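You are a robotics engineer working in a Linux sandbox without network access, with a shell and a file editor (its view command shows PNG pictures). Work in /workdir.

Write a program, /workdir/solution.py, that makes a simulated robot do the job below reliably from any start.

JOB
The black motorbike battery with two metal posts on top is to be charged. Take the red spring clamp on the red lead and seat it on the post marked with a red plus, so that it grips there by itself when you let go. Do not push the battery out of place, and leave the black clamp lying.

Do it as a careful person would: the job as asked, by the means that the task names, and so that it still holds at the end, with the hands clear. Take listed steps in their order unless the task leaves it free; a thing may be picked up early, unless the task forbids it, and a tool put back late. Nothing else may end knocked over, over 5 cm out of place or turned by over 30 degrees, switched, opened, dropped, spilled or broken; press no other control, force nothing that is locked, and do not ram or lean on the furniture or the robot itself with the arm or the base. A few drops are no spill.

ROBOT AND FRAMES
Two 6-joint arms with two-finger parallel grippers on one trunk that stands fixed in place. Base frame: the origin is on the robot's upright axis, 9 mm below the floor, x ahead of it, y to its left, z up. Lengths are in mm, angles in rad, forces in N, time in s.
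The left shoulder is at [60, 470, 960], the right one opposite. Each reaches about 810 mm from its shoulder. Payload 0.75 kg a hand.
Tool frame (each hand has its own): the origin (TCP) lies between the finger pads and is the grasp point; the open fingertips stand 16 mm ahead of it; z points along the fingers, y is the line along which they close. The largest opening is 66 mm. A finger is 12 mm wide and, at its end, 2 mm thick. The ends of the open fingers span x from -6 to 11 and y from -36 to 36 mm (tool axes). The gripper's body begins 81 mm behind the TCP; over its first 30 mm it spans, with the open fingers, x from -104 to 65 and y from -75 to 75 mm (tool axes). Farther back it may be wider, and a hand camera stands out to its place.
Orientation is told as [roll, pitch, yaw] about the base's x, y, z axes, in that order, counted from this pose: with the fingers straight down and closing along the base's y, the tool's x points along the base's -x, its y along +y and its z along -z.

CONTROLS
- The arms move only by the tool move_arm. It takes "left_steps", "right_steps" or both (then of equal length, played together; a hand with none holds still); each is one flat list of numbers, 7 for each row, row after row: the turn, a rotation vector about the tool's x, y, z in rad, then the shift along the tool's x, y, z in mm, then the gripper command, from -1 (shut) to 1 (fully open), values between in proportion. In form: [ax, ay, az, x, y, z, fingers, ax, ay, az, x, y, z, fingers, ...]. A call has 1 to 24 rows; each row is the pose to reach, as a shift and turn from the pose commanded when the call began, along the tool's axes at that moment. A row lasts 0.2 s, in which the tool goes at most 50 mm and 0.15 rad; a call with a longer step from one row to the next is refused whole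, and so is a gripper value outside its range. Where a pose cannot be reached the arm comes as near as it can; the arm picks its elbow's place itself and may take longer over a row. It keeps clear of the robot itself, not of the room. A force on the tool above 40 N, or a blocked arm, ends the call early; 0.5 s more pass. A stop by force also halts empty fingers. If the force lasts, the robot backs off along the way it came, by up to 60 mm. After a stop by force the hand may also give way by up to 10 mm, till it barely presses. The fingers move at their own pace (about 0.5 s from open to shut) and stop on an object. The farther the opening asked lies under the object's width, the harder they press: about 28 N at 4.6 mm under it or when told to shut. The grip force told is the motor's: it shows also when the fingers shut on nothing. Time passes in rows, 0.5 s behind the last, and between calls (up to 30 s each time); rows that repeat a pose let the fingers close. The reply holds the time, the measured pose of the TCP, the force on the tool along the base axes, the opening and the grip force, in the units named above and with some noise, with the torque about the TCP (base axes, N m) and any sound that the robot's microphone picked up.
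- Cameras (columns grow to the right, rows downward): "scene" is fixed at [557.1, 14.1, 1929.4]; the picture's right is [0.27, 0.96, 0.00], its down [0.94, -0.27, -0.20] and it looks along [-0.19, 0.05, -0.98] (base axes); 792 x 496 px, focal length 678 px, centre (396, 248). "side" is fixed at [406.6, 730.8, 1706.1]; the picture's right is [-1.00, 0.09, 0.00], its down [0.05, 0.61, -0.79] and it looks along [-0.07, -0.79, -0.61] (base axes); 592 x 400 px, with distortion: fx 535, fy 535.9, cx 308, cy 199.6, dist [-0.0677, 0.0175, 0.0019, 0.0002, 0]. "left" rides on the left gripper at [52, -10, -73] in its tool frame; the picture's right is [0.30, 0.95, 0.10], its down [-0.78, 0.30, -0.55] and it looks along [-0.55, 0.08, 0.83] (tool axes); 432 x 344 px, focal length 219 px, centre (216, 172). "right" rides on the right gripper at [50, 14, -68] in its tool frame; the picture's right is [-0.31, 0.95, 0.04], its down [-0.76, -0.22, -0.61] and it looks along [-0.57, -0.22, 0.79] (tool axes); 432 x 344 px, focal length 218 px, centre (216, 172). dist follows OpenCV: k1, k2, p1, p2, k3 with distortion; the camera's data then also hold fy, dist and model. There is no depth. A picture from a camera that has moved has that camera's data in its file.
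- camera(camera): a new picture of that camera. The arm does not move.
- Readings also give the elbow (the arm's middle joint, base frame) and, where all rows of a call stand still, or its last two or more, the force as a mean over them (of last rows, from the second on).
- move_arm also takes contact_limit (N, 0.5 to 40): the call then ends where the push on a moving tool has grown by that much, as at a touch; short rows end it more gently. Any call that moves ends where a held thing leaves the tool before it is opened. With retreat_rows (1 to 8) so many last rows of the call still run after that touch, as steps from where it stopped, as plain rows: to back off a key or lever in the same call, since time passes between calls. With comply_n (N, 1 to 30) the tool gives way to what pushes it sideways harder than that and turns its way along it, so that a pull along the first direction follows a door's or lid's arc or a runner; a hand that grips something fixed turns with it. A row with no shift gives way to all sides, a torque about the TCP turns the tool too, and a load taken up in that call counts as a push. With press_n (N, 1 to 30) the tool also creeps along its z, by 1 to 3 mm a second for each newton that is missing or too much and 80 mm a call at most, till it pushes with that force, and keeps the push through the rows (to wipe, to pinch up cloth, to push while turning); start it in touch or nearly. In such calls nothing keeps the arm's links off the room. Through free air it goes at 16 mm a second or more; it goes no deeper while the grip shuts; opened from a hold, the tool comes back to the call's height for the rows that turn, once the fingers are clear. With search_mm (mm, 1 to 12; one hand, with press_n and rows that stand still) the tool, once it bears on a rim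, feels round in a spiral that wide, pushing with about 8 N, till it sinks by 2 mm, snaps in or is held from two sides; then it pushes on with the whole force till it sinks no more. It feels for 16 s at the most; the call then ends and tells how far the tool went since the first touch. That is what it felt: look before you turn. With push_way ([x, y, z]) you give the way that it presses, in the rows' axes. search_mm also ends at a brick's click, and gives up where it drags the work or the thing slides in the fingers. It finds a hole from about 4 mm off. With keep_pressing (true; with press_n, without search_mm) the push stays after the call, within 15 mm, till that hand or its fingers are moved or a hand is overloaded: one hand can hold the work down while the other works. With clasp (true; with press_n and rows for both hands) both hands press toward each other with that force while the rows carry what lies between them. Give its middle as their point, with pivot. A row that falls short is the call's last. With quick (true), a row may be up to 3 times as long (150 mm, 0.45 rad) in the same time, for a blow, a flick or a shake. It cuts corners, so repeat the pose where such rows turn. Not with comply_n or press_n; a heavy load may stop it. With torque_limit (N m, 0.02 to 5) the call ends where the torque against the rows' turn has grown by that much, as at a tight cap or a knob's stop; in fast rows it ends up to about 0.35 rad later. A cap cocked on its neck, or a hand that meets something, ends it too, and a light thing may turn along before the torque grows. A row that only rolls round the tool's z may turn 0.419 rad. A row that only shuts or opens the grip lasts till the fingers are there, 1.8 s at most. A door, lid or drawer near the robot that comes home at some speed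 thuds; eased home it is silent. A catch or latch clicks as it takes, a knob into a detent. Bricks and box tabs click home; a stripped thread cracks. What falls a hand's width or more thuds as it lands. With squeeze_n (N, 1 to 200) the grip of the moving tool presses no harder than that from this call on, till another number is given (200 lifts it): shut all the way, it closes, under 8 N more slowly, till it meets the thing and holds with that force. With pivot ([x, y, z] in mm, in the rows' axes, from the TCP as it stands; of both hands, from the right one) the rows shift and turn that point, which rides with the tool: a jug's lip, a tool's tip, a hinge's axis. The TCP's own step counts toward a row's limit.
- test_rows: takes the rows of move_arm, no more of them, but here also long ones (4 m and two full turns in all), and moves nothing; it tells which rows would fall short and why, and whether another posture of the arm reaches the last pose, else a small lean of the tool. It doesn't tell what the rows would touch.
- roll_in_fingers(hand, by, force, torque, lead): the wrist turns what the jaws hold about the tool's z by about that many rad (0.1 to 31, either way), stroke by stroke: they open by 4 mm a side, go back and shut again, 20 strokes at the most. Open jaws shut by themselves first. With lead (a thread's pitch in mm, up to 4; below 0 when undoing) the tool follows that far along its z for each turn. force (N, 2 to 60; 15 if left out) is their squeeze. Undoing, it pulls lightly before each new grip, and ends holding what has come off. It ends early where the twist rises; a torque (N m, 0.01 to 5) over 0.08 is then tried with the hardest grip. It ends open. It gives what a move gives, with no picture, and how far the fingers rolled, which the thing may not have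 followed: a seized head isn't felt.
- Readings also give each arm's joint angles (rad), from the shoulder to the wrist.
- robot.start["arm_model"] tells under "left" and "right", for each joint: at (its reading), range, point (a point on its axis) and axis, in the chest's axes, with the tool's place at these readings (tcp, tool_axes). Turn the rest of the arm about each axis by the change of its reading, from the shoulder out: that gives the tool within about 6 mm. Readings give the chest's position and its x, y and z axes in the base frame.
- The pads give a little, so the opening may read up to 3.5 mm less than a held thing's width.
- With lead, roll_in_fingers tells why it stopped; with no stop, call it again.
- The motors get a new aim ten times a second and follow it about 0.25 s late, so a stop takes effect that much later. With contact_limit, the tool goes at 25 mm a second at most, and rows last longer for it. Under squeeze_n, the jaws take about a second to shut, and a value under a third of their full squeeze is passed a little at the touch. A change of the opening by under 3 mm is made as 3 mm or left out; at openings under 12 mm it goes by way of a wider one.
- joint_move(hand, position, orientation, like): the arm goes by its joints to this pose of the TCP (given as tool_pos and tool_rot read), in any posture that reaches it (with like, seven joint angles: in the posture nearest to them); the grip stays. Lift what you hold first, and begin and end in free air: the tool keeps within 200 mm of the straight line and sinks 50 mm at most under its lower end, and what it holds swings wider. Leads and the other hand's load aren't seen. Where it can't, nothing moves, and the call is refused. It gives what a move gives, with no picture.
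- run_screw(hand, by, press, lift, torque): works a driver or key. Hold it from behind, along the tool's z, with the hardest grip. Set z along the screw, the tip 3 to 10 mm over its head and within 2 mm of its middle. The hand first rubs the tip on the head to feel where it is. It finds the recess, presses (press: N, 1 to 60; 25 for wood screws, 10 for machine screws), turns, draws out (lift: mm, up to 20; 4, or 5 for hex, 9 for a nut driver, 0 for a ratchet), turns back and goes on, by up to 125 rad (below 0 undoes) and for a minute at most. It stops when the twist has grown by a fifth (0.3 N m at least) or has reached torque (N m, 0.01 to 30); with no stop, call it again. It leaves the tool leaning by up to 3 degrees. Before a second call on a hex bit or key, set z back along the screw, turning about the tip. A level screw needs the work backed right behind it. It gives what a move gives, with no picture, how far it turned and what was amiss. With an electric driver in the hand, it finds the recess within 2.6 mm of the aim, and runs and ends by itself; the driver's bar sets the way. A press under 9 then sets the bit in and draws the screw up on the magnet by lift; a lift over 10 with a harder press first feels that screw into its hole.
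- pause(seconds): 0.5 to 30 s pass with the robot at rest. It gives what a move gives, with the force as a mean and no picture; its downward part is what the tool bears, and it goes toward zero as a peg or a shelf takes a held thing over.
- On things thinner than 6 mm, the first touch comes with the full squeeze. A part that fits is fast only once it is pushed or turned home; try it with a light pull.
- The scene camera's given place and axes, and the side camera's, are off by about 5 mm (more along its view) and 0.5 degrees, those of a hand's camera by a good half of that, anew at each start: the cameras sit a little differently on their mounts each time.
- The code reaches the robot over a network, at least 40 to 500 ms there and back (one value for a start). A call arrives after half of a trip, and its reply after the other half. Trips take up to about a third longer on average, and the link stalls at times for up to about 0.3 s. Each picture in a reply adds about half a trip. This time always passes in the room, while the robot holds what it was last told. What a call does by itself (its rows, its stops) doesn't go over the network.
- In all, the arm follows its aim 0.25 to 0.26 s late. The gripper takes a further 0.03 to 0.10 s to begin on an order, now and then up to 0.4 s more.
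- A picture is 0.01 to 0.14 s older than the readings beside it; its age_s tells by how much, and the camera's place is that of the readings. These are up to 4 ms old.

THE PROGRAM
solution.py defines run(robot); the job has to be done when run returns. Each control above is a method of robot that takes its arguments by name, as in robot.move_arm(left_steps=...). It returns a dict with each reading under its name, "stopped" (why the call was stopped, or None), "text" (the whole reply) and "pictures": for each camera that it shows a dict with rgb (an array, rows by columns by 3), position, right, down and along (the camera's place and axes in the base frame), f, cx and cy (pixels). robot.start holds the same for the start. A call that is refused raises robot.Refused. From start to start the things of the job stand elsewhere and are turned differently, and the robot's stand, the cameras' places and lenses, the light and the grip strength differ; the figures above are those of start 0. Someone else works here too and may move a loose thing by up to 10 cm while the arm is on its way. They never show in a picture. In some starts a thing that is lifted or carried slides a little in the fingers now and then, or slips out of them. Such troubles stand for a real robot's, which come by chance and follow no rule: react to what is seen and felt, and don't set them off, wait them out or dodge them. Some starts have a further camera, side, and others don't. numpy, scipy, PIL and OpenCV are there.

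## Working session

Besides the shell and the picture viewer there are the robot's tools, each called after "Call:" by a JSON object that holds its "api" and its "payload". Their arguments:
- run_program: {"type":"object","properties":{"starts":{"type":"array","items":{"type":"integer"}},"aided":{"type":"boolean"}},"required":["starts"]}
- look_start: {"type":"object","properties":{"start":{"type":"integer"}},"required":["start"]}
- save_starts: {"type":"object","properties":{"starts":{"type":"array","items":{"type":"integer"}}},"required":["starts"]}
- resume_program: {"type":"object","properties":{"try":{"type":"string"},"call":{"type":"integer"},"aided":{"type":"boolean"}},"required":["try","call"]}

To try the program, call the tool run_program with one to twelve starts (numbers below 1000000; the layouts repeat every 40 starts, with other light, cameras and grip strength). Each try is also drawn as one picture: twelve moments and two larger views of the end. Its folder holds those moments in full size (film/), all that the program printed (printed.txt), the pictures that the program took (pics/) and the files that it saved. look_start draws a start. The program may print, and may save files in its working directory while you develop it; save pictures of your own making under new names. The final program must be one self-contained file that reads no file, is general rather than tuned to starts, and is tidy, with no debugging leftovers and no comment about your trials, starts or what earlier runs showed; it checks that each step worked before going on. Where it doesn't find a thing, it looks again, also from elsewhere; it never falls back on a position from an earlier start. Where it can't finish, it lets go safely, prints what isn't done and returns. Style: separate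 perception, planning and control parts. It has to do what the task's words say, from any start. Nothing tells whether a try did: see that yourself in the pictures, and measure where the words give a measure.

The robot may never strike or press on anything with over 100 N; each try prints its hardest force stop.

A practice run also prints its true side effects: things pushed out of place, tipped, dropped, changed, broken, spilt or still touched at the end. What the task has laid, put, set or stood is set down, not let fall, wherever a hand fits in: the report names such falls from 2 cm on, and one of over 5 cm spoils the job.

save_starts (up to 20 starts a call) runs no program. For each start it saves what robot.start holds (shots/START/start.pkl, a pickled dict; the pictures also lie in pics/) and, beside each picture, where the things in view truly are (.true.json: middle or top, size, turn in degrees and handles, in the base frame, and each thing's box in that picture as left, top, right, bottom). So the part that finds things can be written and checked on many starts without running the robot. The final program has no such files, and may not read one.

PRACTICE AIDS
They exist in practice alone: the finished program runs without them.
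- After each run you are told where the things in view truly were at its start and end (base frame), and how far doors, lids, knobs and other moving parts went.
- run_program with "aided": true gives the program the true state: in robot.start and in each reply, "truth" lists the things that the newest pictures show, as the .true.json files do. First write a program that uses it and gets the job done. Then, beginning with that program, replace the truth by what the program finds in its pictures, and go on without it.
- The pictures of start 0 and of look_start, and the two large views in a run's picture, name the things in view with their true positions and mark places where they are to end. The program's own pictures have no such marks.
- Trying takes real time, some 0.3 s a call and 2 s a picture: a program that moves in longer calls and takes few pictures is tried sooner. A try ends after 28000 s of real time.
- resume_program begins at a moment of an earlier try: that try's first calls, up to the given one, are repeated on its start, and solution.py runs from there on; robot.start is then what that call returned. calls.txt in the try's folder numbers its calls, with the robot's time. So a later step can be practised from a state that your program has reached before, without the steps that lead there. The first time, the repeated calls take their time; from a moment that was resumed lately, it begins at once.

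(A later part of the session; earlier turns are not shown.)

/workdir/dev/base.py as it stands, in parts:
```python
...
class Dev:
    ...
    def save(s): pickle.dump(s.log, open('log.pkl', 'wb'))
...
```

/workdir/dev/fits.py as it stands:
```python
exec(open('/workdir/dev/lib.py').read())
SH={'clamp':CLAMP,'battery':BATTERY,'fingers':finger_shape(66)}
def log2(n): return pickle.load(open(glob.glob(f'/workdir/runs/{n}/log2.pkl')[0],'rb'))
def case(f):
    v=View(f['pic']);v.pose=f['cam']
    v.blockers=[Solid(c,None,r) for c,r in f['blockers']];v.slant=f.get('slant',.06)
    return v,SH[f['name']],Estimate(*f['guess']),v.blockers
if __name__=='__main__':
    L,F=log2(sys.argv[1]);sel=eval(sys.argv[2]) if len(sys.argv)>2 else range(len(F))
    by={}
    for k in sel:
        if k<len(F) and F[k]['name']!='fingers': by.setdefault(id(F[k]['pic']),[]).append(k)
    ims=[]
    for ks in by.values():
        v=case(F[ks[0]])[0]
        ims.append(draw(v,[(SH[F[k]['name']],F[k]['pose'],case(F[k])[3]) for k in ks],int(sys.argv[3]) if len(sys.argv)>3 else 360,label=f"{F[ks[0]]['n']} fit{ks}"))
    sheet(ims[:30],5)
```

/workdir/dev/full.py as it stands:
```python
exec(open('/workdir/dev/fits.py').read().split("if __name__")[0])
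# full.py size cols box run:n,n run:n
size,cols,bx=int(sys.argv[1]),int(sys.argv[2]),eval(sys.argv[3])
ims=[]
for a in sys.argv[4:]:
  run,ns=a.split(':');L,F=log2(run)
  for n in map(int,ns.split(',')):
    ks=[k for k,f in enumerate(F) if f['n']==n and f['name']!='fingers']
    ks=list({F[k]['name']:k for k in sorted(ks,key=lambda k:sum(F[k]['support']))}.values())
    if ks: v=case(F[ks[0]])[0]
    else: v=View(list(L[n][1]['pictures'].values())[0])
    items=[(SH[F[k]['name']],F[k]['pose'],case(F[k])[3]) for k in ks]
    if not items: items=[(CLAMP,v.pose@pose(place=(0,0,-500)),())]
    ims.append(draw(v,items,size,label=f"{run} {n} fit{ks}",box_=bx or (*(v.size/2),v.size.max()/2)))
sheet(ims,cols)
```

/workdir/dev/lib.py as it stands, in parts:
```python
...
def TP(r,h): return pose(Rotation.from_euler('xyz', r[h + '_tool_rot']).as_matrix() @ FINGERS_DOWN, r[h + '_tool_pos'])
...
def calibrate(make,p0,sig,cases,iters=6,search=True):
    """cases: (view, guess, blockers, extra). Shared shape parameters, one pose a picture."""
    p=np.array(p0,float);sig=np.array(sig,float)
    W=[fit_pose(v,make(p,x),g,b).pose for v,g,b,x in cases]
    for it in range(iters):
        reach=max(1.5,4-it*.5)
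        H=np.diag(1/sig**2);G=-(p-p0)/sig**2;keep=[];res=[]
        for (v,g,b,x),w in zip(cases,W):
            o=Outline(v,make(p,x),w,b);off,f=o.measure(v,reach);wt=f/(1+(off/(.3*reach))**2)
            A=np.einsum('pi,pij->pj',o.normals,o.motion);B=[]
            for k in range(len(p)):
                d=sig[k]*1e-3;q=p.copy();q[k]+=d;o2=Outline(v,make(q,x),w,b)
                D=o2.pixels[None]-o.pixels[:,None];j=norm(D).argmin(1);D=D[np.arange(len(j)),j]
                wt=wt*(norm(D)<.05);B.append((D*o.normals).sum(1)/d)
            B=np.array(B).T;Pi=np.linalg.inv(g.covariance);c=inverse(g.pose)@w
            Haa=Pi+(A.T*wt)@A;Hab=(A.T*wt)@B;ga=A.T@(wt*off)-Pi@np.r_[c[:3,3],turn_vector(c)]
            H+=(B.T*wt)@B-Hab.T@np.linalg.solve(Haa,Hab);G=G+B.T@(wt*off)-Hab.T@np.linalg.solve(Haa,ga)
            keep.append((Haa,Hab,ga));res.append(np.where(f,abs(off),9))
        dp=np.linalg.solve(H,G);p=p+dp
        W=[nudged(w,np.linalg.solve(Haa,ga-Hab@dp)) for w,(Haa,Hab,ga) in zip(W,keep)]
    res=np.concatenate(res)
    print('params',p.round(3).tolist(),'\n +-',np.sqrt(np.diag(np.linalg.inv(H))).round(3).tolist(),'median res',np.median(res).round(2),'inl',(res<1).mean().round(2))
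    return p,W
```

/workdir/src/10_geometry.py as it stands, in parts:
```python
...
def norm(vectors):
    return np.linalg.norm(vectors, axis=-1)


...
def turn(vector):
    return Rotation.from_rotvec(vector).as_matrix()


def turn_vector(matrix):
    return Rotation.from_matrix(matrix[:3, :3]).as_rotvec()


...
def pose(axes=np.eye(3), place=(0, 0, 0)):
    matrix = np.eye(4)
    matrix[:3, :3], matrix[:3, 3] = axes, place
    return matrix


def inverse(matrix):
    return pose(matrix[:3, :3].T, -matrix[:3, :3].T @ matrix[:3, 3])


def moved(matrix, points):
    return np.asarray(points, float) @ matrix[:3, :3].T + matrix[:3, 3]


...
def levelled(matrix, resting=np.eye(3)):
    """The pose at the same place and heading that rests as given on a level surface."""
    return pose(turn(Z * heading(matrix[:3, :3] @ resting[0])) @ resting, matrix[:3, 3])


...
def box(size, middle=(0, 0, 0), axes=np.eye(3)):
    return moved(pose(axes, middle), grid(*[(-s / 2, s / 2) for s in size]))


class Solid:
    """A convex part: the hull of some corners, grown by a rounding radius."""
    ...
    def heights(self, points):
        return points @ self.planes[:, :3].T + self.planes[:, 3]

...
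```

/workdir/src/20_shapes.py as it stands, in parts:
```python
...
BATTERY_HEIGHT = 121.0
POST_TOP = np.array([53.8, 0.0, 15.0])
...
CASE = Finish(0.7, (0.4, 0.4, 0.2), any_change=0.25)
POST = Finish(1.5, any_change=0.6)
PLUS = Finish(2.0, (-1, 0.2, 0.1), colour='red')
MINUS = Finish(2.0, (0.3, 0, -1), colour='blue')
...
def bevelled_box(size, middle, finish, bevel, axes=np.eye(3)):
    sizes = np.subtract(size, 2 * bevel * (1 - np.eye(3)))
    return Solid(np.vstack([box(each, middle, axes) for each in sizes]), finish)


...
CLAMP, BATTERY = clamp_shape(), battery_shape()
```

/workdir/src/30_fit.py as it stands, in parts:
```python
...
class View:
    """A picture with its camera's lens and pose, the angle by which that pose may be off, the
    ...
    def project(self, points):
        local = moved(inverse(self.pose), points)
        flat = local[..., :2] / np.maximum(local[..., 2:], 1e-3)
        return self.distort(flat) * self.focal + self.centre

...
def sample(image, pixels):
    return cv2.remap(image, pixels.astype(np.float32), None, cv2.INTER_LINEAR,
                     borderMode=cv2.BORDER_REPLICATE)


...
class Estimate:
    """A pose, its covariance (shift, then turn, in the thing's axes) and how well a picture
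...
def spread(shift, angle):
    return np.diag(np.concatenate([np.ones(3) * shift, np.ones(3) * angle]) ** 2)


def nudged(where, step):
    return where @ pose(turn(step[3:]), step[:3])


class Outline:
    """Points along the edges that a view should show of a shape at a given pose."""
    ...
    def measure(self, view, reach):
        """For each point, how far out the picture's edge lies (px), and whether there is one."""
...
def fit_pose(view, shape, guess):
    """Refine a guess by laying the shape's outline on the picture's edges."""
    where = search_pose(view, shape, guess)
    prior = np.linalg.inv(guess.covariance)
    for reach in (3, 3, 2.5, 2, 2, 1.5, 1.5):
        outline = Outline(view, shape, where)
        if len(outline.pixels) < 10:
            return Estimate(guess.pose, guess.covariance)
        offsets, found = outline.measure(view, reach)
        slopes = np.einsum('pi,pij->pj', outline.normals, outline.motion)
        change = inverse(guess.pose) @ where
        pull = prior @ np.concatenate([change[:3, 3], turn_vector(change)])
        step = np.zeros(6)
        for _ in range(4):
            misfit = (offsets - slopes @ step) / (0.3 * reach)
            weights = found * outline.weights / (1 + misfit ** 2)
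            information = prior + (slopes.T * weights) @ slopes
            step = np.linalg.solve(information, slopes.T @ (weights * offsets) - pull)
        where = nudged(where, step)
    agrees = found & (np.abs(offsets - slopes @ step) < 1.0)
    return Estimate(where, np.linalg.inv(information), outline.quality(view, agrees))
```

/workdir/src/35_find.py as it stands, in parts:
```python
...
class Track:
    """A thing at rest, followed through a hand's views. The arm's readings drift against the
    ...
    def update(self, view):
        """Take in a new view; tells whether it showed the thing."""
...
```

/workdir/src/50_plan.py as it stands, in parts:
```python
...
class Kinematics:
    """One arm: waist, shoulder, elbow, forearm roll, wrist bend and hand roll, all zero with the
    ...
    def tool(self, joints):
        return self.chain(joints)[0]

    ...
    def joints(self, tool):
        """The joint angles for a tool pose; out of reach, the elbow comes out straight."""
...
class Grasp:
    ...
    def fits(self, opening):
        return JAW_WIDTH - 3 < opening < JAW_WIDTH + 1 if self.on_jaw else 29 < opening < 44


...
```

View /tmp/a.png

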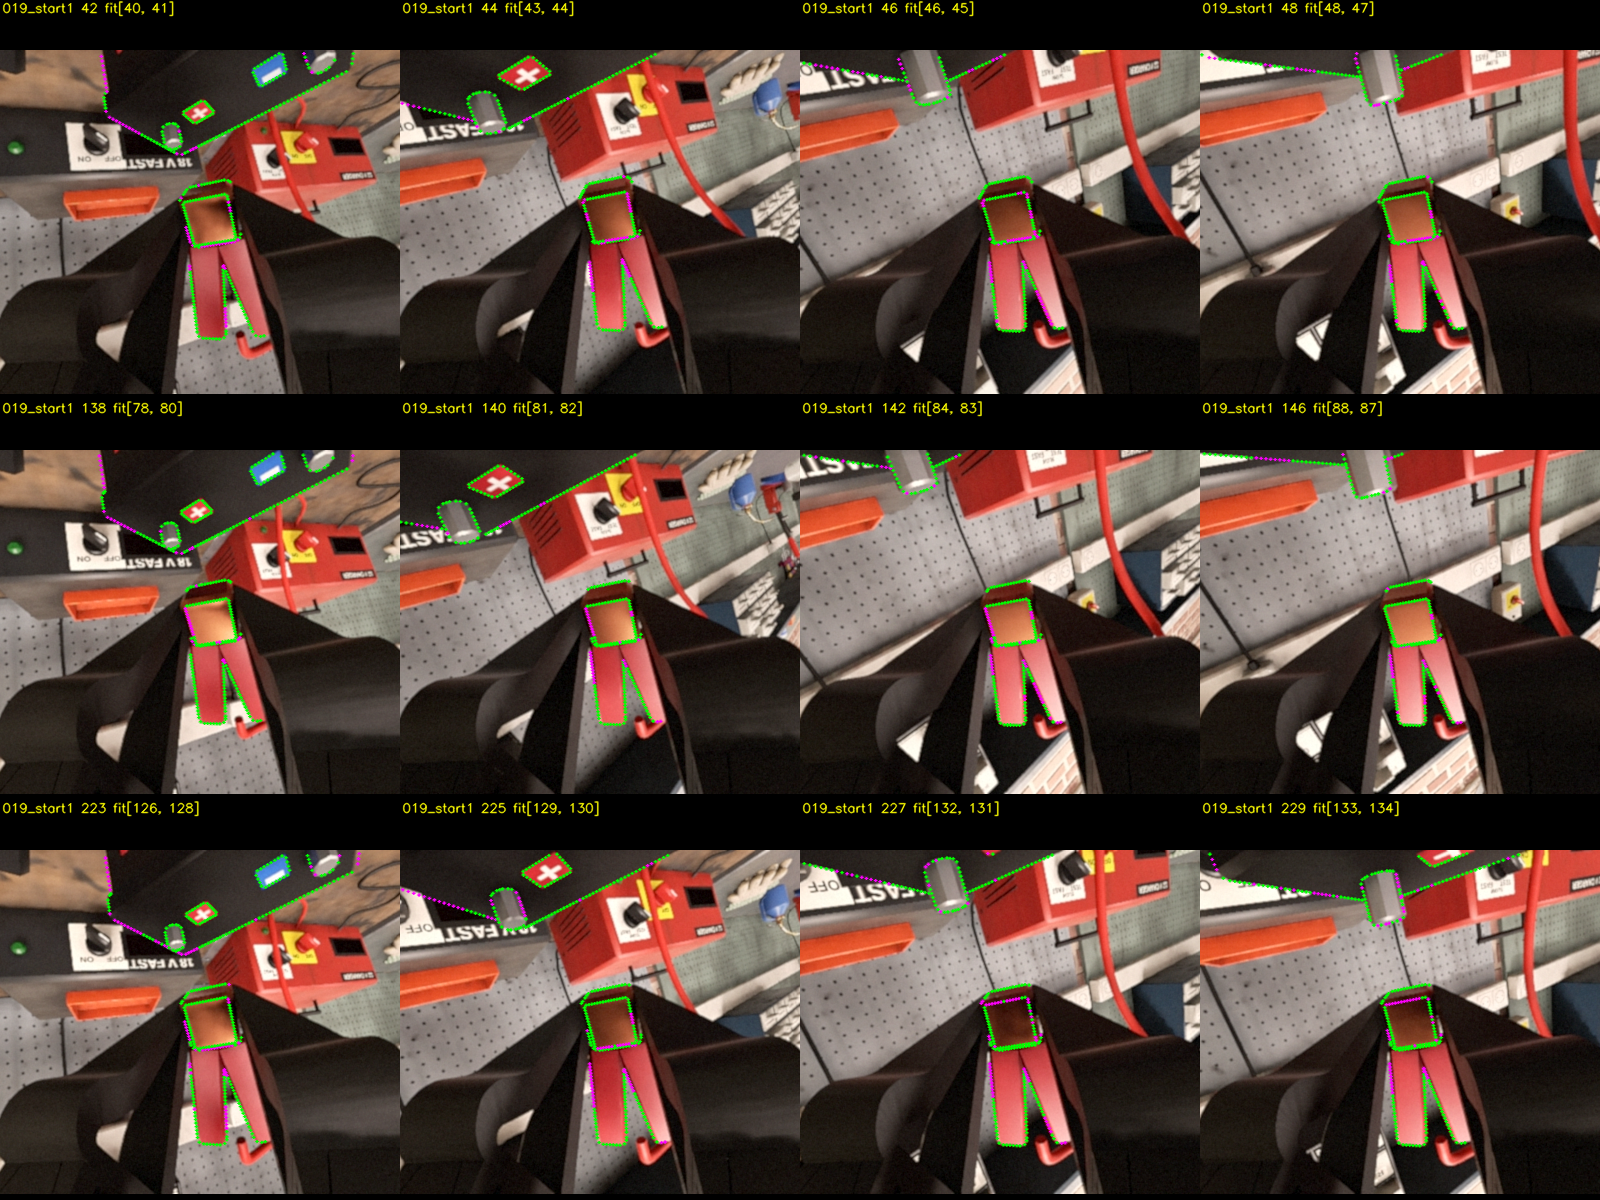

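```bash
cd /workdir && python dev/full.py 520 3 '(195,45,60)' 019_start1:48,59,146,229 019_start19:30,39
```

```text
(no output)
```

View /tmp/a.png

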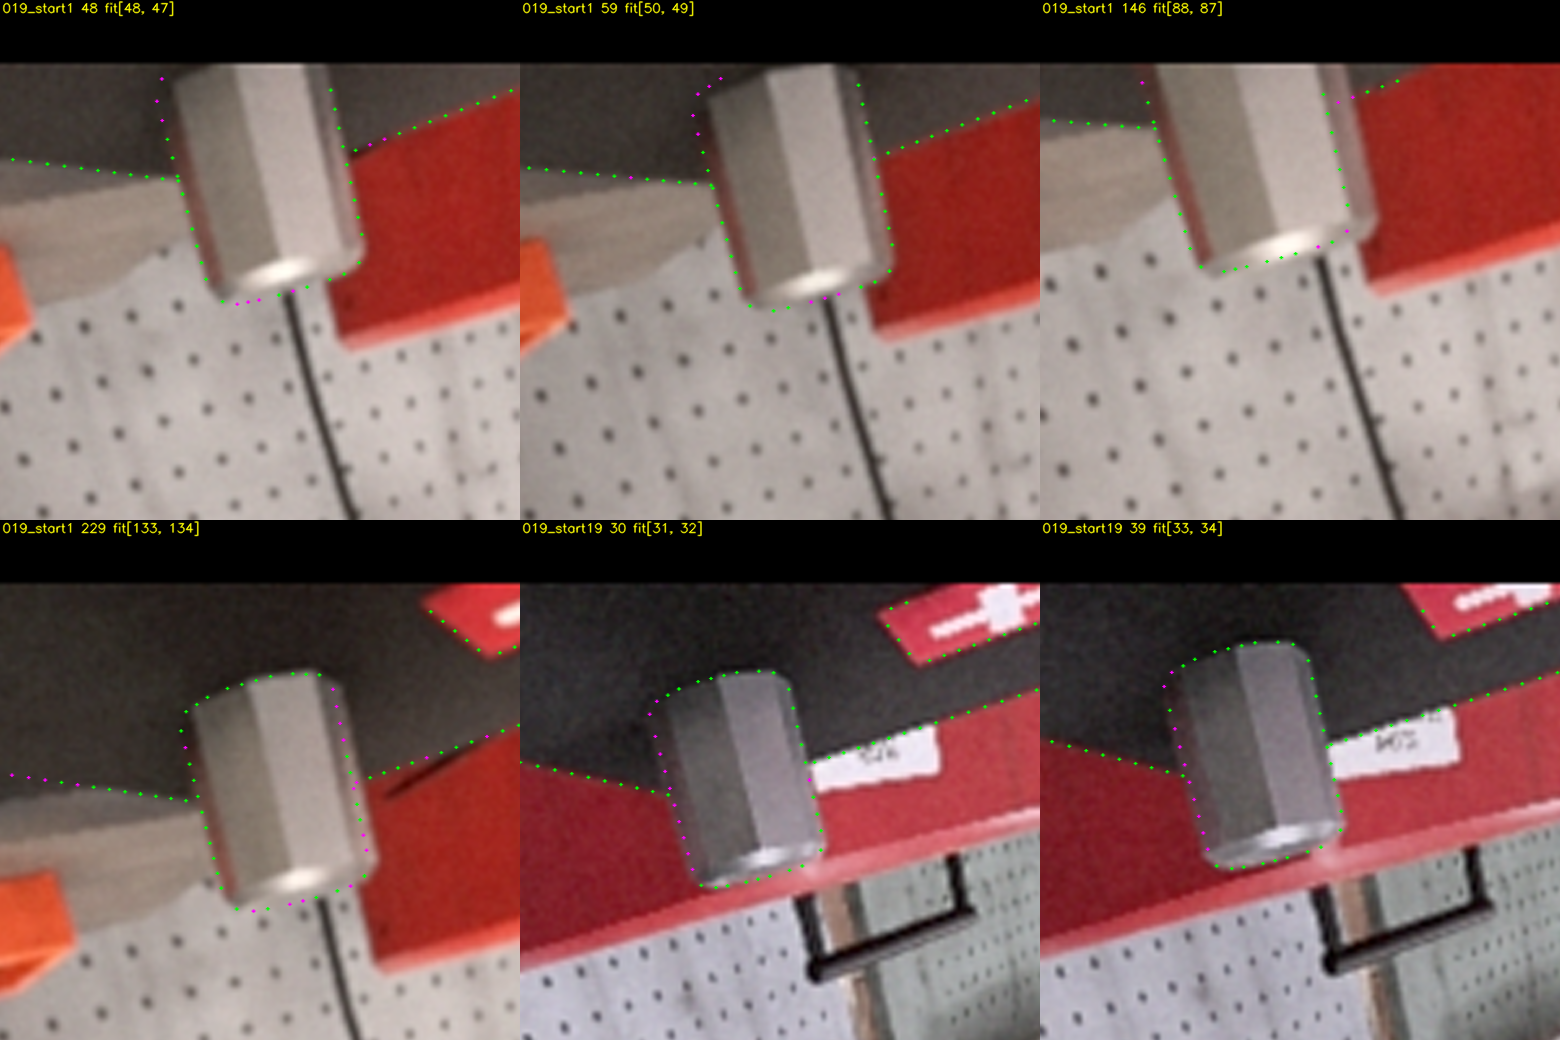

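```bash
cd /workdir && cat > dev/t_dq.py <<'E'
exec(open('/workdir/dev/fits.py').read().split("if __name__")[0])
import os
def seqs(run):
    L,F=log2(run);st=L[0][1];out=[];cur=[];scene=None
    for n in sorted({f['n'] for f in F}):
        if L[n][0]!='cam': continue
        cam,pic=list(L[n][1]['pictures'].items())[0]
        fb=[f for f in F if f['n']==n and f['name']=='battery'];fc=[f for f in F if f['n']==n and f['name']=='clamp']
        if cam=='scene' and fb: scene=max(fb,key=lambda f:sum(f['support']))['pose']
        if cam in('left','right') and fb and fc:
            gm=inverse(TP(st,cam))@View(st['pictures'][cam]).pose
            T=L[n][1].get('truth',[]);b=[t for t in T if t['name'][:5]=='motor'];c=[t for t in T if t['name']=='charging clamp' and t['centre'][2]>950]
            if not(b and c): continue
            r=dict(n=n,cam=cam,tool=View(pic).pose@inverse(gm),B=max(fb,key=lambda f:sum(f['support'])),C=max(fc,key=lambda f:sum(f['support'])),b=b[0],c=c[0],scene=scene,K=Kinematics(st,cam))
            if len(fb)>1 and cur: out.append(cur);cur=[]
            cur.append(r)
    return out+[cur]
if __name__=='__main__':
  for run in sys.argv[1:]:
    for S in seqs(run):
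        if len(S)<4: continue
        last=S[3];K=last['K'];b=last['b']
        if last['C']['support'][0]<.6: continue
        mid=moved(inverse(last['tool'])@last['C']['pose'],Z*42.3)
        Bt=pose(turn(Z*np.radians(b['yaw'])),np.add(b['centre'],Z*53.5));true=moved(inverse(Bt),last['c']['centre'])
        ax=turn(Z*np.radians(last['c']['yaw']+270-b['yaw'])).T
        print(run,last['n'],'btilt',b['tilt'])
        for r in S[:4]:
            rigid=moved(inverse(r['B']['pose'])@last['tool'],mid)
            W=r['scene'] if b['tilt'] else levelled(r['scene'])
            dq=K.joints(W@inverse(r['B']['pose'])@r['tool'])-K.joints(r['tool'])
            model=moved(inverse(W)@K.tool(K.joints(last['tool'])+dq),mid)
            print('   pitch %.2f'%-np.arcsin((inverse(r['B']['pose'])@r['tool'])[2,2]),'rigid',(ax@(rigid-true)).round(1),'dq',(ax@(model-true)).round(1),(dq*57.3).round(1))
E
python dev/t_dq.py 018_start0 018_start2 018_start18 019_start1 019_start6 019_start10 019_start11 019_start17 019_start19
```

```text
018_start0 29 btilt 3
   pitch 0.70 rigid [-6.6  5.5 -6.9] dq [-17.  -16.8   3.4] [ 2.9  1.6 -3.2 -7.3  2.8  6. ]
   pitch 0.36 rigid [-7.4  2.3 -4.1] dq [-9.8 -2.8 -5.1] [ 2.8 -0.2  0.9 -4.8 -2.1  3. ]
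   pitch 0.21 rigid [-11.8   1.9  -0.9] dq [-13.4  -0.8  -1. ] [ 3.   0.3 -1.4 -9.4 -2.8  7.1]
   pitch 0.14 rigid [-4.8  3.5  0.6] dq [-4.8  3.5  0.6] [ 1.7 -0.1  0.3 -4.1 -0.5  2.1]
018_start2 26 btilt 0
   pitch 0.78 rigid [ -2.2 -12.9  -9.2] dq [-2.6  3.   1.5] [-1.8 -0.2 -0.2  4.3  2.8 -1.5]
   pitch 0.42 rigid [-4.2 -7.5 -6.2] dq [-3.2  0.3 -1.2] [-1.6 -0.1 -0.   3.6  2.7 -1. ]
   pitch 0.27 rigid [-2.6 -2.5 -3.6] dq [-2.3 -0.4 -1.5] [-1.7 -0.3 -0.1  2.3  2.9  0.2]
   pitch 0.22 rigid [-1.5 -0.8 -2.8] dq [-1.5 -0.8 -2.8] [-1.6 -0.6  0.2  1.8  2.4  0.7]
018_start18 55 btilt 0
   pitch 0.80 rigid [ 1.2  4.5 -3. ] dq [ 0.1  2.8 -3.4] [ 0.4  0.8 -1.9  0.8 -0.2  2.7]
   pitch 0.50 rigid [ 0.7  2.7 -3.1] dq [ 0.4  1.1 -2.8] [ 0.3  0.9 -2.2  0.8 -0.3  2.7]
   pitch 0.30 rigid [ 1.3  1.7 -2.9] dq [ 1.1  1.1 -3.2] [ 0.7  0.7 -1.9  0.9 -1.5  2.7]
   pitch 0.27 rigid [ 1.8  0.3 -1.5] dq [ 1.8  0.3 -1.5] [ 0.7  0.6 -2.7 -1.2 -1.6  5.4]
019_start1 48 btilt 0
   pitch 0.79 rigid [-1.4 -3.8 -3.4] dq [-2.2 -1.9 -1.4] [ 0.2 -0.3 -0.7  0.7  0.3  3.8]
   pitch 0.47 rigid [-0.2 -2.5 -3.6] dq [-0.  -1.2 -6.3] [ 0.9 -1.   0.3  1.6 -2.1  3.6]
   pitch 0.26 rigid [-4.4  1.2 -2.7] dq [-4.3  2.  -3.3] [ 0.9 -0.3 -0.7  2.2 -2.1  3.2]
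   pitch 0.21 rigid [-6.3  1.9 -1.5] dq [-6.3  1.9 -1.5] [ 1.2 -0.3 -1.2  1.8 -2.6  4. ]
019_start1 144 btilt 0
   pitch 0.79 rigid [-0.9 -5.7 -2.9] dq [-1.4 -8.6 -6.5] [ 1.  -0.9  0.1 -0.3 -1.   5. ]
   pitch 0.42 rigid [-0.1 -2.6 -3. ] dq [ 0.5 -1.  -6.8] [ 0.9 -1.1  0.5  2.4 -2.4  2.8]
   pitch 0.19 rigid [ 3.3 -1.8 -0.5] dq [ 3.8 -0.6 -1. ] [ 0.3 -1.7  0.9  2.8 -1.3  2.1]
   pitch 0.14 rigid [ 7.2 -2.7  0.4] dq [ 7.2 -2.7  0.4] [ 0.3 -2.4  1.6  3.3 -1.   1.3]
019_start1 229 btilt 0
   pitch 0.78 rigid [-0.  -4.6 -2.5] dq [  1.6  -9.6 -10.2] [ 1.7 -1.4  0.9 -1.1 -2.3  6.2]
   pitch 0.50 rigid [-0.4 -1.9 -2.3] dq [ 0.5  0.  -3.6] [ 0.5 -0.8  0.1  1.6 -1.3  3.4]
   pitch 0.33 rigid [ 1.4  0.5 -0.8] dq [ 1.5  1.4 -0.3] [-0.1 -0.8 -0.2  1.1 -0.2  3.8]
   pitch 0.30 rigid [-0.3  0.  -0.8] dq [-0.3  0.  -0.8] [ 0.1 -0.5 -0.4  1.2 -0.2  3.1]
019_start6 78 btilt 0
   pitch 0.80 rigid [-0.1  3.5 -1.4] dq [-1.5 -2.4 -2. ] [ 0.6 -0.5  0.1 -1.3 -0.2 -1.9]
   pitch 0.48 rigid [-1.7  3.1  0.1] dq [-2.  -1.5 -2.1] [ 0.7 -0.5 -0.1 -1.8 -0.6 -1.5]
   pitch 0.32 rigid [-0.6  1.3 -0.8] dq [-0.7 -0.  -1.7] [ 0.6 -0.7  0.2 -1.  -0.8 -2.2]
   pitch 0.30 rigid [-0.6  0.2 -1. ] dq [-0.6  0.2 -1. ] [ 0.4 -0.7 -0.  -1.7 -0.4 -1.7]
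019_start10 50 btilt 0
   pitch 0.79 rigid [ 1.7  4.6 -2.2] dq [ 1.1  0.1 -0.4] [-1.2  2.1 -2.9  1.7  0.7 -0.5]
   pitch 0.44 rigid [ 2.6  3.1 -2. ] dq [ 1.9  0.2 -1.2] [-1.2  2.3 -3.1  1.6  1.  -0.3]
   pitch 0.30 rigid [ 1.7  0.3 -1.4] dq [ 2.  -0.2 -0.3] [-1.4  2.5 -3.7  0.2  1.7  1.2]
   pitch 0.28 rigid [ 1.4 -0.  -1.5] dq [ 1.4 -0.  -1.5] [-1.4  2.3 -3.5 -0.2  1.3  1.5]
019_start11 27 btilt 0
   pitch 0.50 rigid [ 1.1  3.  -1. ] dq [ 2.5  1.3 -3.8] [-0.9  0.5 -0.6  0.6 -0.8  3.5]
   pitch 0.33 rigid [ 1.8  1.9 -3.3] dq [ 2.4  1.2 -3.8] [-1.   0.7 -0.8  0.6 -0.4  3.6]
   pitch 0.20 rigid [ 2.9  1.  -4.4] dq [ 3.   0.9 -4.5] [-0.8  0.1  0.1  0.8 -1.4  3.3]
   pitch 0.17 rigid [ 3.3  1.1 -4.1] dq [ 3.3  1.1 -4.1] [-0.9  0.1  0.1  0.8 -1.2  3.3]
019_start17 64 btilt 0
   pitch 0.78 rigid [-4.1  7.6 -0.1] dq [-1.9  0.4  1.7] [ 0.9 -3.4  2.4 -3.  -0.4 -2. ]
   pitch 0.60 rigid [-1.8  4.1 -0.3] dq [-0.4  0.3  0. ] [ 0.8 -3.8  3.2 -3.4 -1.2 -1.5]
   pitch 0.49 rigid [-0.3  1.5 -0.4] dq [ 0.3  0.3 -0.5] [ 0.9 -3.8  3.6 -4.2 -1.2 -0.6]
   pitch 0.46 rigid [-0.6  0.6 -0.8] dq [-0.6  0.6 -0.8] [ 0.8 -3.7  3.6 -4.9 -1.4 -0.1]
019_start19 28 btilt 4
   pitch 0.80 rigid [-16.  -10.4   4.4] dq [-10.3  -3.8  -1.2] [-0.6 -2.   1.   2.  -1.9  6.3]
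   pitch 0.54 rigid [-11.   -6.3   0.9] dq [-8.7 -2.1 -2.4] [-0.5 -2.3  1.6  2.7 -3.   5.8]
   pitch 0.36 rigid [-15.1  -3.5  -1.1] dq [-14.7  -1.8  -2.5] [ 0.1 -1.6  0.5  2.5 -3.8  6. ]
   pitch 0.31 rigid [-11.6  -2.3  -0.2] dq [-11.6  -2.3  -0.2] [-0.4 -1.9  1.   3.1 -2.6  5. ]
```

```bash
cd /workdir && cat > dev/ev2.py <<'E'
exec(open('/workdir/dev/t_dq.py').read().split("if __name__=='__main__':\n  for")[0])
from multiprocessing import Pool
cv2.setNumThreads(1)
RUNS=['018_start0','018_start2','018_start18','019_start1','019_start6','019_start10','019_start11','019_start17','019_start19']
def ref(run):
    L,F=log2(run)
    for t,r in L[::-1]:
        c=[t for t in r.get('truth',[]) if t['name']=='charging clamp' and t['centre'][2]>950]
        if c: return np.array(c[0]['centre'])
ALL=[(run,S,ref(run)) for run in RUNS for S in seqs(run) if len(S)>=4]
def one(k):
    run,S,seat=ALL[k];rows=[];tr=None
    for r in S[:9]:
        v=case(r['B'])[0];v.tool=r['tool'];b=r['b']
        if tr is None: tr=Track(BATTERY,fit_pose(v,BATTERY,Estimate(*r['B']['guess'])),v.tool);ok=True
        else: ok=tr.update(v)
        if r['C']['support'][0]<.6 or r['c']['tilt']>45: continue
        Rb=turn(Z*np.radians(b['yaw']))
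        s=seat if b['tilt'] else np.add(b['centre'],Rb@(54,0,111.3))
        true=Rb.T@(r['c']['centre']-s)
        est=moved(inverse(tr.pose)@r['C']['pose'],Z*42.3)-POST_TOP-Z*42.3
        ax=turn(Z*np.radians(r['c']['yaw']+270-b['yaw'])).T
        rows.append((r['n'],-np.arcsin((inverse(tr.pose)@r['tool'])[2,2]),*(ax@(est-true)),tr.estimate.quality))
    return np.array(rows)
def report(verbose=True):
    with Pool(2) as p: R=p.map(one,range(len(ALL)))
    if verbose:
      for (run,S,_),r in zip(ALL,R):
        print(run[-7:],'|'.join('p%.2f %4.1f %4.1f q%.0f'%(a[1],a[2],a[3],a[5]*10) for a in r[:7]))
    fin=np.vstack([r[3:5] for r in R]);v1=np.vstack([r[1:2] for r in R])
    print('rms final',np.sqrt((fin[:,2:5]**2).mean(0)),'mean',fin[:,2:5].mean(0),'v1',np.sqrt((v1[:,2:5]**2).mean(0)),'unseen',sum((r[:,5]==0).sum() for r in R))
if __name__=='__main__': report()
E
export OMP_NUM_THREADS=1 OPENBLAS_NUM_THREADS=1; time python dev/ev2.py
```

```text
_start0 p0.70 -3.4 -0.1 q9|p0.36 -2.7  0.2 q9|p0.19 -1.7 -0.0 q0|p0.14  1.2  1.7 q8
_start2 p0.78 -0.8  0.1 q10|p0.42 -2.0  0.3 q10|p0.27 -1.7 -0.3 q9|p0.22 -1.3 -0.7 q9|p0.24 -0.4  0.1 q8|p0.26 -1.5  0.1 q9
start18 p0.80  0.3  0.5 q10|p0.50  0.7 -0.6 q10|p0.30  2.5  0.1 q9|p0.27  1.7  0.1 q8
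_start1 p0.79 -0.7  0.5 q9|p0.47 -1.4  0.4 q9|p0.26 -4.7  1.8 q7|p0.21 -6.3  2.1 q7|p0.21 -6.1  2.5 q7|p0.23 -5.3  2.4 q7|p0.23 -4.6  1.8 q7
_start1 p0.79 -0.9 -1.4 q9|p0.42 -2.4  0.5 q10|p0.19  3.1 -0.4 q8|p0.14  7.2 -2.5 q6|p0.15  7.3 -4.0 q8|p0.12  8.5 -4.1 q7|p0.01  7.1 -4.0 q9
_start1 p0.78  1.0 -2.9 q9|p0.50 -0.1  0.5 q9|p0.33  2.0  1.3 q8|p0.30 -0.4  0.2 q9
_start6 p0.80 -0.1  1.1 q10|p0.48 -0.6  0.4 q10|p0.32 -0.3  0.2 q9|p0.30 -0.5  0.1 q9
start10 p0.79 -0.8  0.3 q10|p0.44  0.4 -0.3 q8|p0.30  1.3 -1.1 q8|p0.28  1.2 -0.1 q9
start11 p0.50  0.6 -1.1 q9|p0.33  0.5 -0.1 q10|p0.20  1.0  0.1 q9|p0.17  3.3  1.3 q9
start17 p0.78 -0.7  0.8 q10|p0.60 -0.5  0.0 q10|p0.49 -0.4  0.6 q9|p0.46 -0.7  0.4 q9
start19 p0.80 -4.7 -1.0 q10|p0.54 -3.7  0.0 q9|p0.36 -8.4  0.8 q9|p0.31 -4.9 -0.8 q10|p0.31 -2.1 -0.1 q9|p0.31 -0.8 -1.0 q9|p0.35 -2.3 -0.1 q9
rms final [3.92 1.6  1.33] mean [-0.05  0.03 -0.68] v1 [1.77 0.35 0.98] unseen 1
real	0m3.463s
user	0m5.932s
sys	0m0.190s
```

```bash
cd /workdir && cat > dev/cal_b2.py <<'E'
exec(open('/workdir/dev/ev2.py').read().split("if __name__=='__main__': report")[0])
CREASE=int(sys.argv[1])
def sil(self, eye):
    facing = (self.heights(eye) > 0)[self.edge_faces].sum(axis=1)
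    e=self.corners[self.edge_ends]
    keep=facing==1
    if CREASE and self.finish is POST: keep|=(facing==2)&(norm(e[:,0]-e[:,1])>10)
    return e[keep]
Solid.silhouette=sil
def make(p,x=None):
    Ln,W,r,h,bv,px,mx,ms,mz,lb=p
    shape = [bevelled_box((Ln, W, 17.5), (0, 0, -8.75), CASE, lb), bevelled_box((Ln-3.6, W-3.5, 106), (0, 0, 53 - BATTERY_HEIGHT), CASE, 1.2)]
    post = np.array([[radius * np.cos(angle), radius * np.sin(angle), height] for angle in np.arange(8) * np.pi / 4
                     for radius, height in ((r, 0), (r, h - bv), (r-bv, h))])
    for side, mark in ((1, PLUS), (-1, MINUS)):
        shape.append(Solid(post + side * px * X, POST))
        shape.append(Solid(box((ms, ms, 0.1), (side * mx, 0, mz)), mark))
    return shape
def calibrate(p0,sig,cases,iters=6):
    p=np.array(p0,float);sig=np.array(sig,float);W=[g.pose for v,g in cases]
    for it in range(iters):
        reach=max(1.5,3-it*.4);H=np.diag(1/sig**2);G=-(p-p0)/sig**2;keep=[];res=[]
        sh=make(p);shs=[make(p+np.eye(len(p))[k]*1e-3) for k in range(len(p))]
        for (v,g),w in zip(cases,W):
            o=Outline(v,sh,w);off,f=o.measure(v,reach);wt=f/(1+(off/(.3*reach))**2)
            A=np.einsum('pi,pij->pj',o.normals,o.motion);B=[]
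            for k in range(len(p)):
                o2=Outline(v,shs[k],w);D=o2.pixels[None]-o.pixels[:,None];j=norm(D).argmin(1);D=D[np.arange(len(j)),j]
                wt=wt*(norm(D)<.05);B.append((D*o.normals).sum(1)/1e-3)
            B=np.array(B).T;Pi=np.linalg.inv(g.covariance);c=inverse(g.pose)@w
            Haa=Pi+(A.T*wt)@A;Hab=(A.T*wt)@B;ga=A.T@(wt*off)-Pi@np.r_[c[:3,3],turn_vector(c)]
            H+=(B.T*wt)@B-Hab.T@np.linalg.solve(Haa,Hab);G=G+B.T@(wt*off)-Hab.T@np.linalg.solve(Haa,ga)
            keep.append((Haa,Hab,ga));res.append(np.where(f,abs(off),9))
        dp=np.linalg.solve(H,G);p=p+dp
        W=[nudged(w,np.linalg.solve(Haa,ga-Hab@dp)) for w,(Haa,Hab,ga) in zip(W,keep)]
    res=np.concatenate(res)
    print('params',p.round(2).tolist(),'\n +-',np.sqrt(np.diag(np.linalg.inv(H))).round(2).tolist(),'median res',np.median(res).round(2),'inl',(res<1).mean().round(2))
    return p
if __name__=='__main__':
    report(CREASE)
    cases=[(case(r['B'])[0],Estimate(r['B']['pose'],spread(6,.06))) for run,S,_ in ALL for r in S[:5] if r['B']['support'][0]>.85]
    p=calibrate([151,88,6.95,15,.9,53.8,26.9,18.3,.6,1.2],[1,1,.5,1,.5,.02,.5,.5,.3,.5],cases)
    BATTERY[:]=make(p);POST_TOP[:]=p[5],0,p[3];report()
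E
export OMP_NUM_THREADS=1 OPENBLAS_NUM_THREADS=1; python dev/cal_b2.py 0; python dev/cal_b2.py 1
```

```text
rms final [3.92 1.6  1.33] mean [-0.05  0.03 -0.68] v1 [1.77 0.35 0.98] unseen 1
params [151.29, 88.53, 7.01, 14.97, 0.51, 53.8, 26.94, 18.49, 0.63, 1.23] 
 +- [0.24, 0.21, 0.03, 0.07, 0.17, 0.02, 0.06, 0.07, 0.04, 0.11] median res 0.2 inl 0.89
_start0 p0.70 -2.6 -0.0 q9|p0.36 -2.1  0.0 q9|p0.18 -3.0 -2.1 q7|p0.13 -2.2  0.5 q8
_start2 p0.79 -0.0 -0.1 q10|p0.43 -1.0  0.2 q10|p0.27 -1.0 -0.2 q9|p0.22 -0.7 -0.6 q9|p0.24  0.2  0.2 q9|p0.26 -0.9  0.2 q9
start18 p0.81 -0.2  0.6 q10|p0.50  0.4 -0.3 q10|p0.30  2.0  0.3 q10|p0.27  0.1  0.4 q9
_start1 p0.79 -0.2  0.6 q9|p0.47 -0.5  0.4 q9|p0.25  2.9 -0.4 q7|p0.20 -4.4  1.6 q7|p0.20 -4.6  1.8 q7|p0.22 -3.0  1.6 q7|p0.22 -2.7  1.0 q8
_start1 p0.79 -0.7 -0.4 q9|p0.42 -1.4  0.4 q10|p0.20  3.0  1.6 q7|p0.17  6.1 -0.2 q7|p0.17  6.8 -0.3 q7|p0.16  7.2 -0.0 q8|p0.04  5.7 -0.5 q9
_start1 p0.79  1.0 -1.0 q9|p0.50  0.7  0.7 q9|p0.33  2.6  1.2 q8|p0.30  0.0  0.6 q9
_start6 p0.80  0.4  1.2 q10|p0.48 -0.2  0.3 q10|p0.32  0.1  0.3 q9|p0.30  0.0  0.2 q9
start10 p0.80 -1.5  0.5 q10|p0.44  0.2 -0.0 q8|p0.30  1.1 -1.3 q8|p0.28  0.7 -0.0 q9
start11 p0.50  0.9 -1.1 q9|p0.33  1.0 -0.2 q10|p0.20  1.1  0.1 q9|p0.16  3.6  1.4 q8
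start17 p0.78 -0.3  0.4 q10|p0.60 -0.0 -0.1 q10|p0.48 -0.1  0.5 q9|p0.46 -0.5  0.3 q9
start19 p0.80 -4.1 -1.1 q10|p0.54 -3.2 -0.7 q10|p0.36 -7.5  0.5 q9|p0.30 -4.4 -0.8 q9|p0.31 -1.7  0.1 q9|p0.30 -0.8 -1.1 q9|p0.35 -2.2 -0.1 q9
rms final [3.32 0.81 1.42] mean [-0.06  0.33 -0.45] v1 [1.33 0.38 0.8 ] unseen 0
_start0 p0.70 -3.5  0.1 q9|p0.36 -2.7  0.1 q9|p0.19 -1.6 -0.1 q0|p0.14  1.0  1.6 q7
_start2 p0.78 -0.8  0.3 q10|p0.44 -2.6 -1.3 q9|p0.27 -1.7 -0.3 q9|p0.22 -1.3 -0.7 q8|p0.24 -0.4  0.1 q8|p0.26 -1.5  0.0 q9
start18 p0.80  0.3  0.6 q9|p0.50  0.6  0.3 q9|p0.30  3.7  0.0 q7|p0.26  2.3  1.6 q0
_start1 p0.79 -0.7  0.6 q8|p0.47 -1.2  0.5 q9|p0.25  1.4  0.7 q6|p0.20  1.4  0.8 q0|p0.20  1.6  0.4 q0|p0.22  1.7  0.9 q0|p0.23  1.7  0.4 q0
_start1 p0.79  0.0 -2.7 q8|p0.42 -2.6  0.4 q9|p0.19  2.2  0.5 q7|p0.15  2.1 -0.8 q0|p0.15  2.3 -0.8 q0|p0.14  3.1 -0.7 q0|p0.02  3.2  2.1 q7
_start1 p0.78  1.1 -3.0 q8|p0.50  0.1  0.3 q9|p0.33  1.9  1.3 q7|p0.31  2.8  1.5 q8
_start6 p0.80 -0.1  0.9 q10|p0.50 -3.9 -1.2 q7|p0.32 -0.4  0.0 q9|p0.30 -0.4  0.2 q9
start10 p0.79 -0.7  0.1 q9|p0.44  3.9 -3.9 q9|p0.30  1.2 -1.3 q7|p0.28  2.0 -1.0 q8
start11 p0.50  0.7 -1.1 q9|p0.33  0.6 -0.4 q9|p0.20  0.9  0.2 q9|p0.16  0.6 -0.0 q8
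start17 p0.78 -0.6  0.7 q10|p0.60 -0.4  0.0 q9|p0.50  0.8 -0.4 q8|p0.46 -0.8  0.3 q9
start19 p0.80 -4.7 -1.0 q9|p0.54 -3.0  0.6 q9|p0.35 -5.7  3.5 q6|p0.30 -10.0  3.9 q7|p0.30 -11.9  4.5 q7|p0.29 -11.1  3.3 q7|p0.33 -12.9  2.7 q7
rms final [4.31 1.78 1.77] mean [-0.58  0.78 -1.27] v1 [2.38 1.32 1.17] unseen 11
params [151.13, 88.61, 7.2, 14.98, 0.88, 53.8, 26.94, 18.54, 0.57, 1.25] 
 +- [0.23, 0.21, 0.03, 0.07, 0.14, 0.02, 0.06, 0.07, 0.04, 0.11] median res 0.27 inl 0.79
_start0 p0.70 -2.8  2.4 q8|p0.37 -0.4  0.2 q8|p0.20  0.3 -0.0 q0|p0.13 -0.4  0.6 q7
_start2 p0.79  0.2 -0.0 q10|p0.45 -1.6 -1.3 q9|p0.27 -0.9 -0.1 q9|p0.22 -0.4 -0.3 q8|p0.24  0.5  0.5 q8|p0.26 -0.6  0.4 q9
start18 p0.80 -0.3  0.8 q10|p0.50  0.3  0.1 q9|p0.30  1.2  0.5 q7|p0.25  0.3  1.7 q6
_start1 p0.79  0.1  0.6 q9|p0.47 -0.0  0.6 q9|p0.26 -0.0 -2.1 q0|p0.21  0.5 -2.1 q0|p0.20  0.7 -2.5 q0|p0.23  0.8 -2.0 q0|p0.24  0.8 -2.5 q0
_start1 p0.79 -0.3 -0.4 q9|p0.43 -0.7  0.5 q9|p0.20  0.3 -0.7 q0|p0.15  0.6 -2.2 q0|p0.16  0.8 -2.2 q0|p0.14  1.7 -2.0 q0|p0.03  2.1 10.3 q9
_start1 p0.79  1.1 -0.0 q8|p0.50  1.4  0.8 q9|p0.32  1.0  0.8 q6|p0.30 -0.2  0.7 q9
_start6 p0.80  0.6  1.2 q10|p0.50 -3.7 -1.1 q7|p0.33 -1.1 -0.9 q9|p0.30 -2.8 -3.1 q8
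start10 p0.79 -1.7  0.6 q9|p0.44  2.7 -3.6 q9|p0.30  1.4 -1.6 q7|p0.28  1.6 -0.7 q9
start11 p0.49  1.3 -1.4 q9|p0.33  0.3 -1.1 q9|p0.20  0.4 -0.5 q9|p0.16  1.1  0.2 q8
start17 p0.77 -0.1  0.3 q9|p0.60  0.2 -0.3 q9|p0.49  0.3  0.3 q9|p0.46 -0.5  0.1 q9
start19 p0.80 -3.8 -0.7 q9|p0.54 -2.9 -0.4 q9|p0.34 -2.2  2.4 q7|p0.30 -6.1  3.7 q6|p0.30 -8.3  4.5 q7|p0.30 -7.5  3.3 q7|p0.35 -4.3  0.4 q9
rms final [2.82 2.13 1.87] mean [-0.84 -0.07 -1.54] v1 [1.78 1.3  0.99] unseen 12
```

```bash
cd /workdir && cat > dev/t_facet.py <<'E'
exec(open('/workdir/dev/ev2.py').read().split("if __name__=='__main__': report")[0])
rows=[]
for run,S,_ in ALL:
  for r in S[:4]:
    if r['B']['support'][0]<.88: continue
    v=case(r['B'])[0];B=r['B']['pose'];a=np.radians(np.arange(-180,180,.25));eye=moved(inverse(B),v.pose[:3,3])-POST_TOP
    if norm(eye)>140: continue
    d=np.c_[np.cos(a),np.sin(a),0*a];P=np.array([POST_TOP+6.9*d-h*Z for h in np.linspace(3,12,20)])
    im=sample(v.rgb,v.project(moved(B,P)))*((d@eye)>5)[None,:,None];im=np.clip(im*1.4,0,255).astype('u1').copy()
    cv2.putText(im,f"{run[-7:]} {r['n']}",(2,12),0,.4,(255,255,0),1);rows.append(im)
ax=np.zeros((24,1440,3),'u1')
for k in range(-180,180,15): cv2.line(ax,((k+180)*4,14),((k+180)*4,24),(255,255,255));cv2.putText(ax,str(k),((k+180)*4-10,11),0,.35,(255,255,255))
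Image.fromarray(np.vstack([ax,*rows,ax])).save('/tmp/a.png')
E
python dev/t_facet.py
```

```text
(no output)
```

View /tmp/a.png

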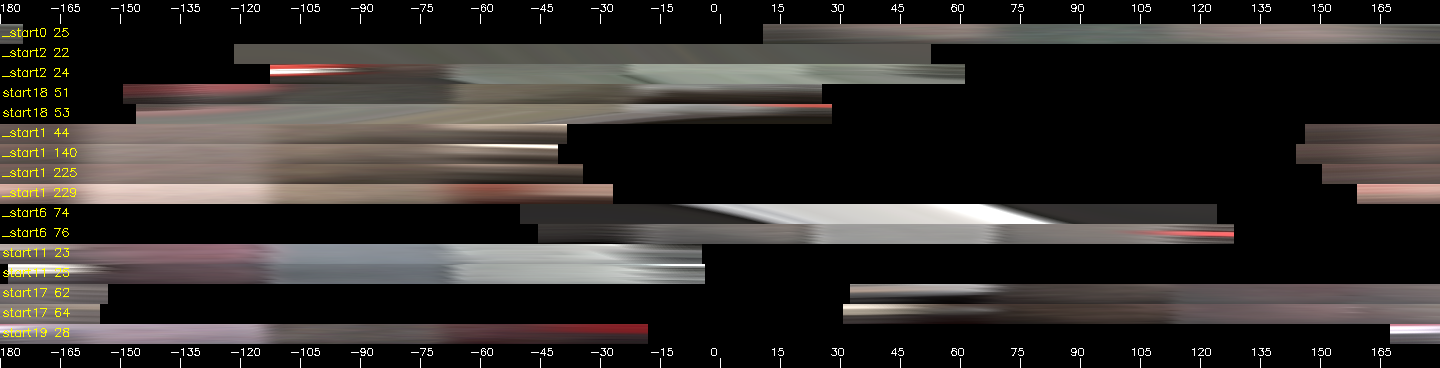

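```bash
cd /workdir && sed -i 's|np.arange(8) \* np.pi / 4|np.arange(0.5, 8) * np.pi / 4|' src/20_shapes.py dev/cal_b2.py && export OMP_NUM_THREADS=1 OPENBLAS_NUM_THREADS=1; sed -i 's/report(CREASE)/report(False)/' dev/cal_b2.py; python dev/cal_b2.py 0; python dev/cal_b2.py 1
```

```text
rms final [4.43 1.76 1.4 ] mean [ 1.12 -0.32 -0.61] v1 [1.67 0.5  0.86] unseen 0
params [151.33, 88.9, 7.0, 14.99, 0.91, 53.8, 26.93, 18.47, 0.59, 1.4] 
 +- [0.23, 0.21, 0.02, 0.06, 0.12, 0.02, 0.05, 0.07, 0.04, 0.11] median res 0.16 inl 0.91
_start0 p0.69 -2.2 -0.1 q9|p0.35 -2.4  0.2 q9|p0.18 -2.7  0.3 q9|p0.13 -1.1  0.4 q9
_start2 p0.79  0.0 -0.2 q10|p0.43 -0.7  0.1 q10|p0.27 -0.5 -0.2 q9|p0.22 -0.2 -0.2 q9|p0.24  0.7  0.6 q8|p0.26 -0.6  0.4 q9
start18 p0.80 -0.4  0.6 q10|p0.50  0.2 -0.2 q10|p0.30  1.0  0.4 q10|p0.25 -1.1  1.1 q9
_start1 p0.79 -0.2  0.7 q9|p0.46 -0.6  0.7 q10|p0.26 -1.5  0.2 q7|p0.21 -1.0  0.7 q8|p0.20 -0.1  0.8 q8|p0.22  0.3  1.1 q8|p0.23  0.4  0.8 q8
_start1 p0.79 -0.5 -0.3 q9|p0.42 -1.4  0.6 q10|p0.18  5.9 -2.5 q8|p0.14  6.2 -3.3 q0|p0.15  0.3 -0.3 q8|p0.14  0.4  0.5 q8|p0.02 -0.7  0.4 q10
_start1 p0.79  0.9 -0.8 q9|p0.50  1.3  0.9 q10|p0.33  1.0  0.5 q8|p0.30  0.3  0.7 q9
_start6 p0.80  0.6  1.1 q10|p0.48  0.2  0.4 q10|p0.32  0.0  0.2 q9|p0.30 -0.0 -0.1 q9
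start10 p0.80 -1.7  0.5 q10|p0.44 -0.9  0.3 q10|p0.30  0.8 -0.4 q10|p0.28  0.7  0.2 q9
start11 p0.49  0.6 -0.8 q9|p0.33  0.6 -0.0 q10|p0.20  0.3  0.3 q9|p0.16  2.4  1.2 q9
start17 p0.77 -0.1  0.5 q10|p0.60 -0.2 -0.2 q10|p0.49 -0.1  0.4 q9|p0.46  0.0  0.3 q10
start19 p0.80 -4.1 -1.1 q10|p0.54 -3.2 -0.8 q10|p0.36 -2.5 -0.4 q8|p0.31 -2.8 -0.6 q9|p0.31 -1.5  0.0 q9|p0.31 -0.3 -1.0 q10|p0.35 -1.9 -0.1 q10
rms final [1.97 1.03 1.3 ] mean [ 0.19  0.11 -0.72] v1 [1.4  0.48 0.7 ] unseen 1
rms final [1.72 0.74 1.35] mean [-0.95  0.46 -0.77] v1 [1.62 0.52 0.86] unseen 0
params [151.4, 89.01, 7.02, 15.0, 0.92, 53.8, 26.92, 18.47, 0.58, 1.47] 
 +- [0.22, 0.19, 0.02, 0.06, 0.12, 0.02, 0.05, 0.07, 0.04, 0.11] median res 0.16 inl 0.91
_start0 p0.70 -1.9  0.2 q9|p0.39 -0.1  3.2 q0|p0.20 -4.0 -1.4 q7|p0.14 -1.1  0.1 q8
_start2 p0.79 -0.0 -0.2 q10|p0.43 -0.8  0.0 q10|p0.27 -0.4 -0.0 q9|p0.22 -0.1 -0.1 q9|p0.24  0.7  0.6 q8|p0.26 -0.5  0.5 q9
start18 p0.81 -0.5  0.7 q10|p0.50  0.1 -0.1 q10|p0.30  0.8  0.4 q9|p0.26 -0.4  0.4 q9
_start1 p0.79 -0.2  0.6 q9|p0.46 -0.6  0.7 q9|p0.26 -1.9  0.3 q7|p0.21 -1.7  0.8 q8|p0.21 -0.9  0.8 q8|p0.23 -0.4  0.7 q8|p0.23 -0.5  0.2 q8
_start1 p0.79 -0.5 -0.3 q9|p0.42 -1.3  0.6 q9|p0.19 -1.4  0.7 q9|p0.16 -1.4  0.9 q7|p0.16 -1.5  0.8 q8|p0.15 -0.6  1.0 q8|p0.03 -1.7  0.8 q10
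_start1 p0.79  1.1 -0.6 q9|p0.50  1.0  0.8 q10|p0.33  0.7  0.1 q8|p0.30 -0.3  0.4 q9
_start6 p0.80  0.7  1.2 q10|p0.48  0.4  0.5 q10|p0.32  0.2  0.1 q9|p0.30  0.1 -0.1 q9
start10 p0.80 -1.7  0.6 q10|p0.44 -1.0  0.4 q10|p0.30  0.7 -0.3 q10|p0.28  0.6  0.3 q9
start11 p0.49  0.4 -0.6 q9|p0.33  0.6 -0.0 q10|p0.20  0.4  0.3 q9|p0.16  2.5  1.2 q9
start17 p0.77 -0.3  0.4 q10|p0.60 -0.2 -0.2 q10|p0.49 -0.0  0.4 q9|p0.46  0.1  0.3 q9
start19 p0.80 -4.1 -1.3 q10|p0.54 -3.2 -0.8 q10|p0.36 -2.3 -0.4 q9|p0.31 -2.6 -0.6 q10|p0.31 -1.4 -0.1 q9|p0.31 -0.1 -1.1 q10|p0.35 -1.9 -0.2 q10
rms final [1.29 0.61 1.24] mean [-0.48  0.39 -0.63] v1 [1.19 1.08 0.61] unseen 1
```

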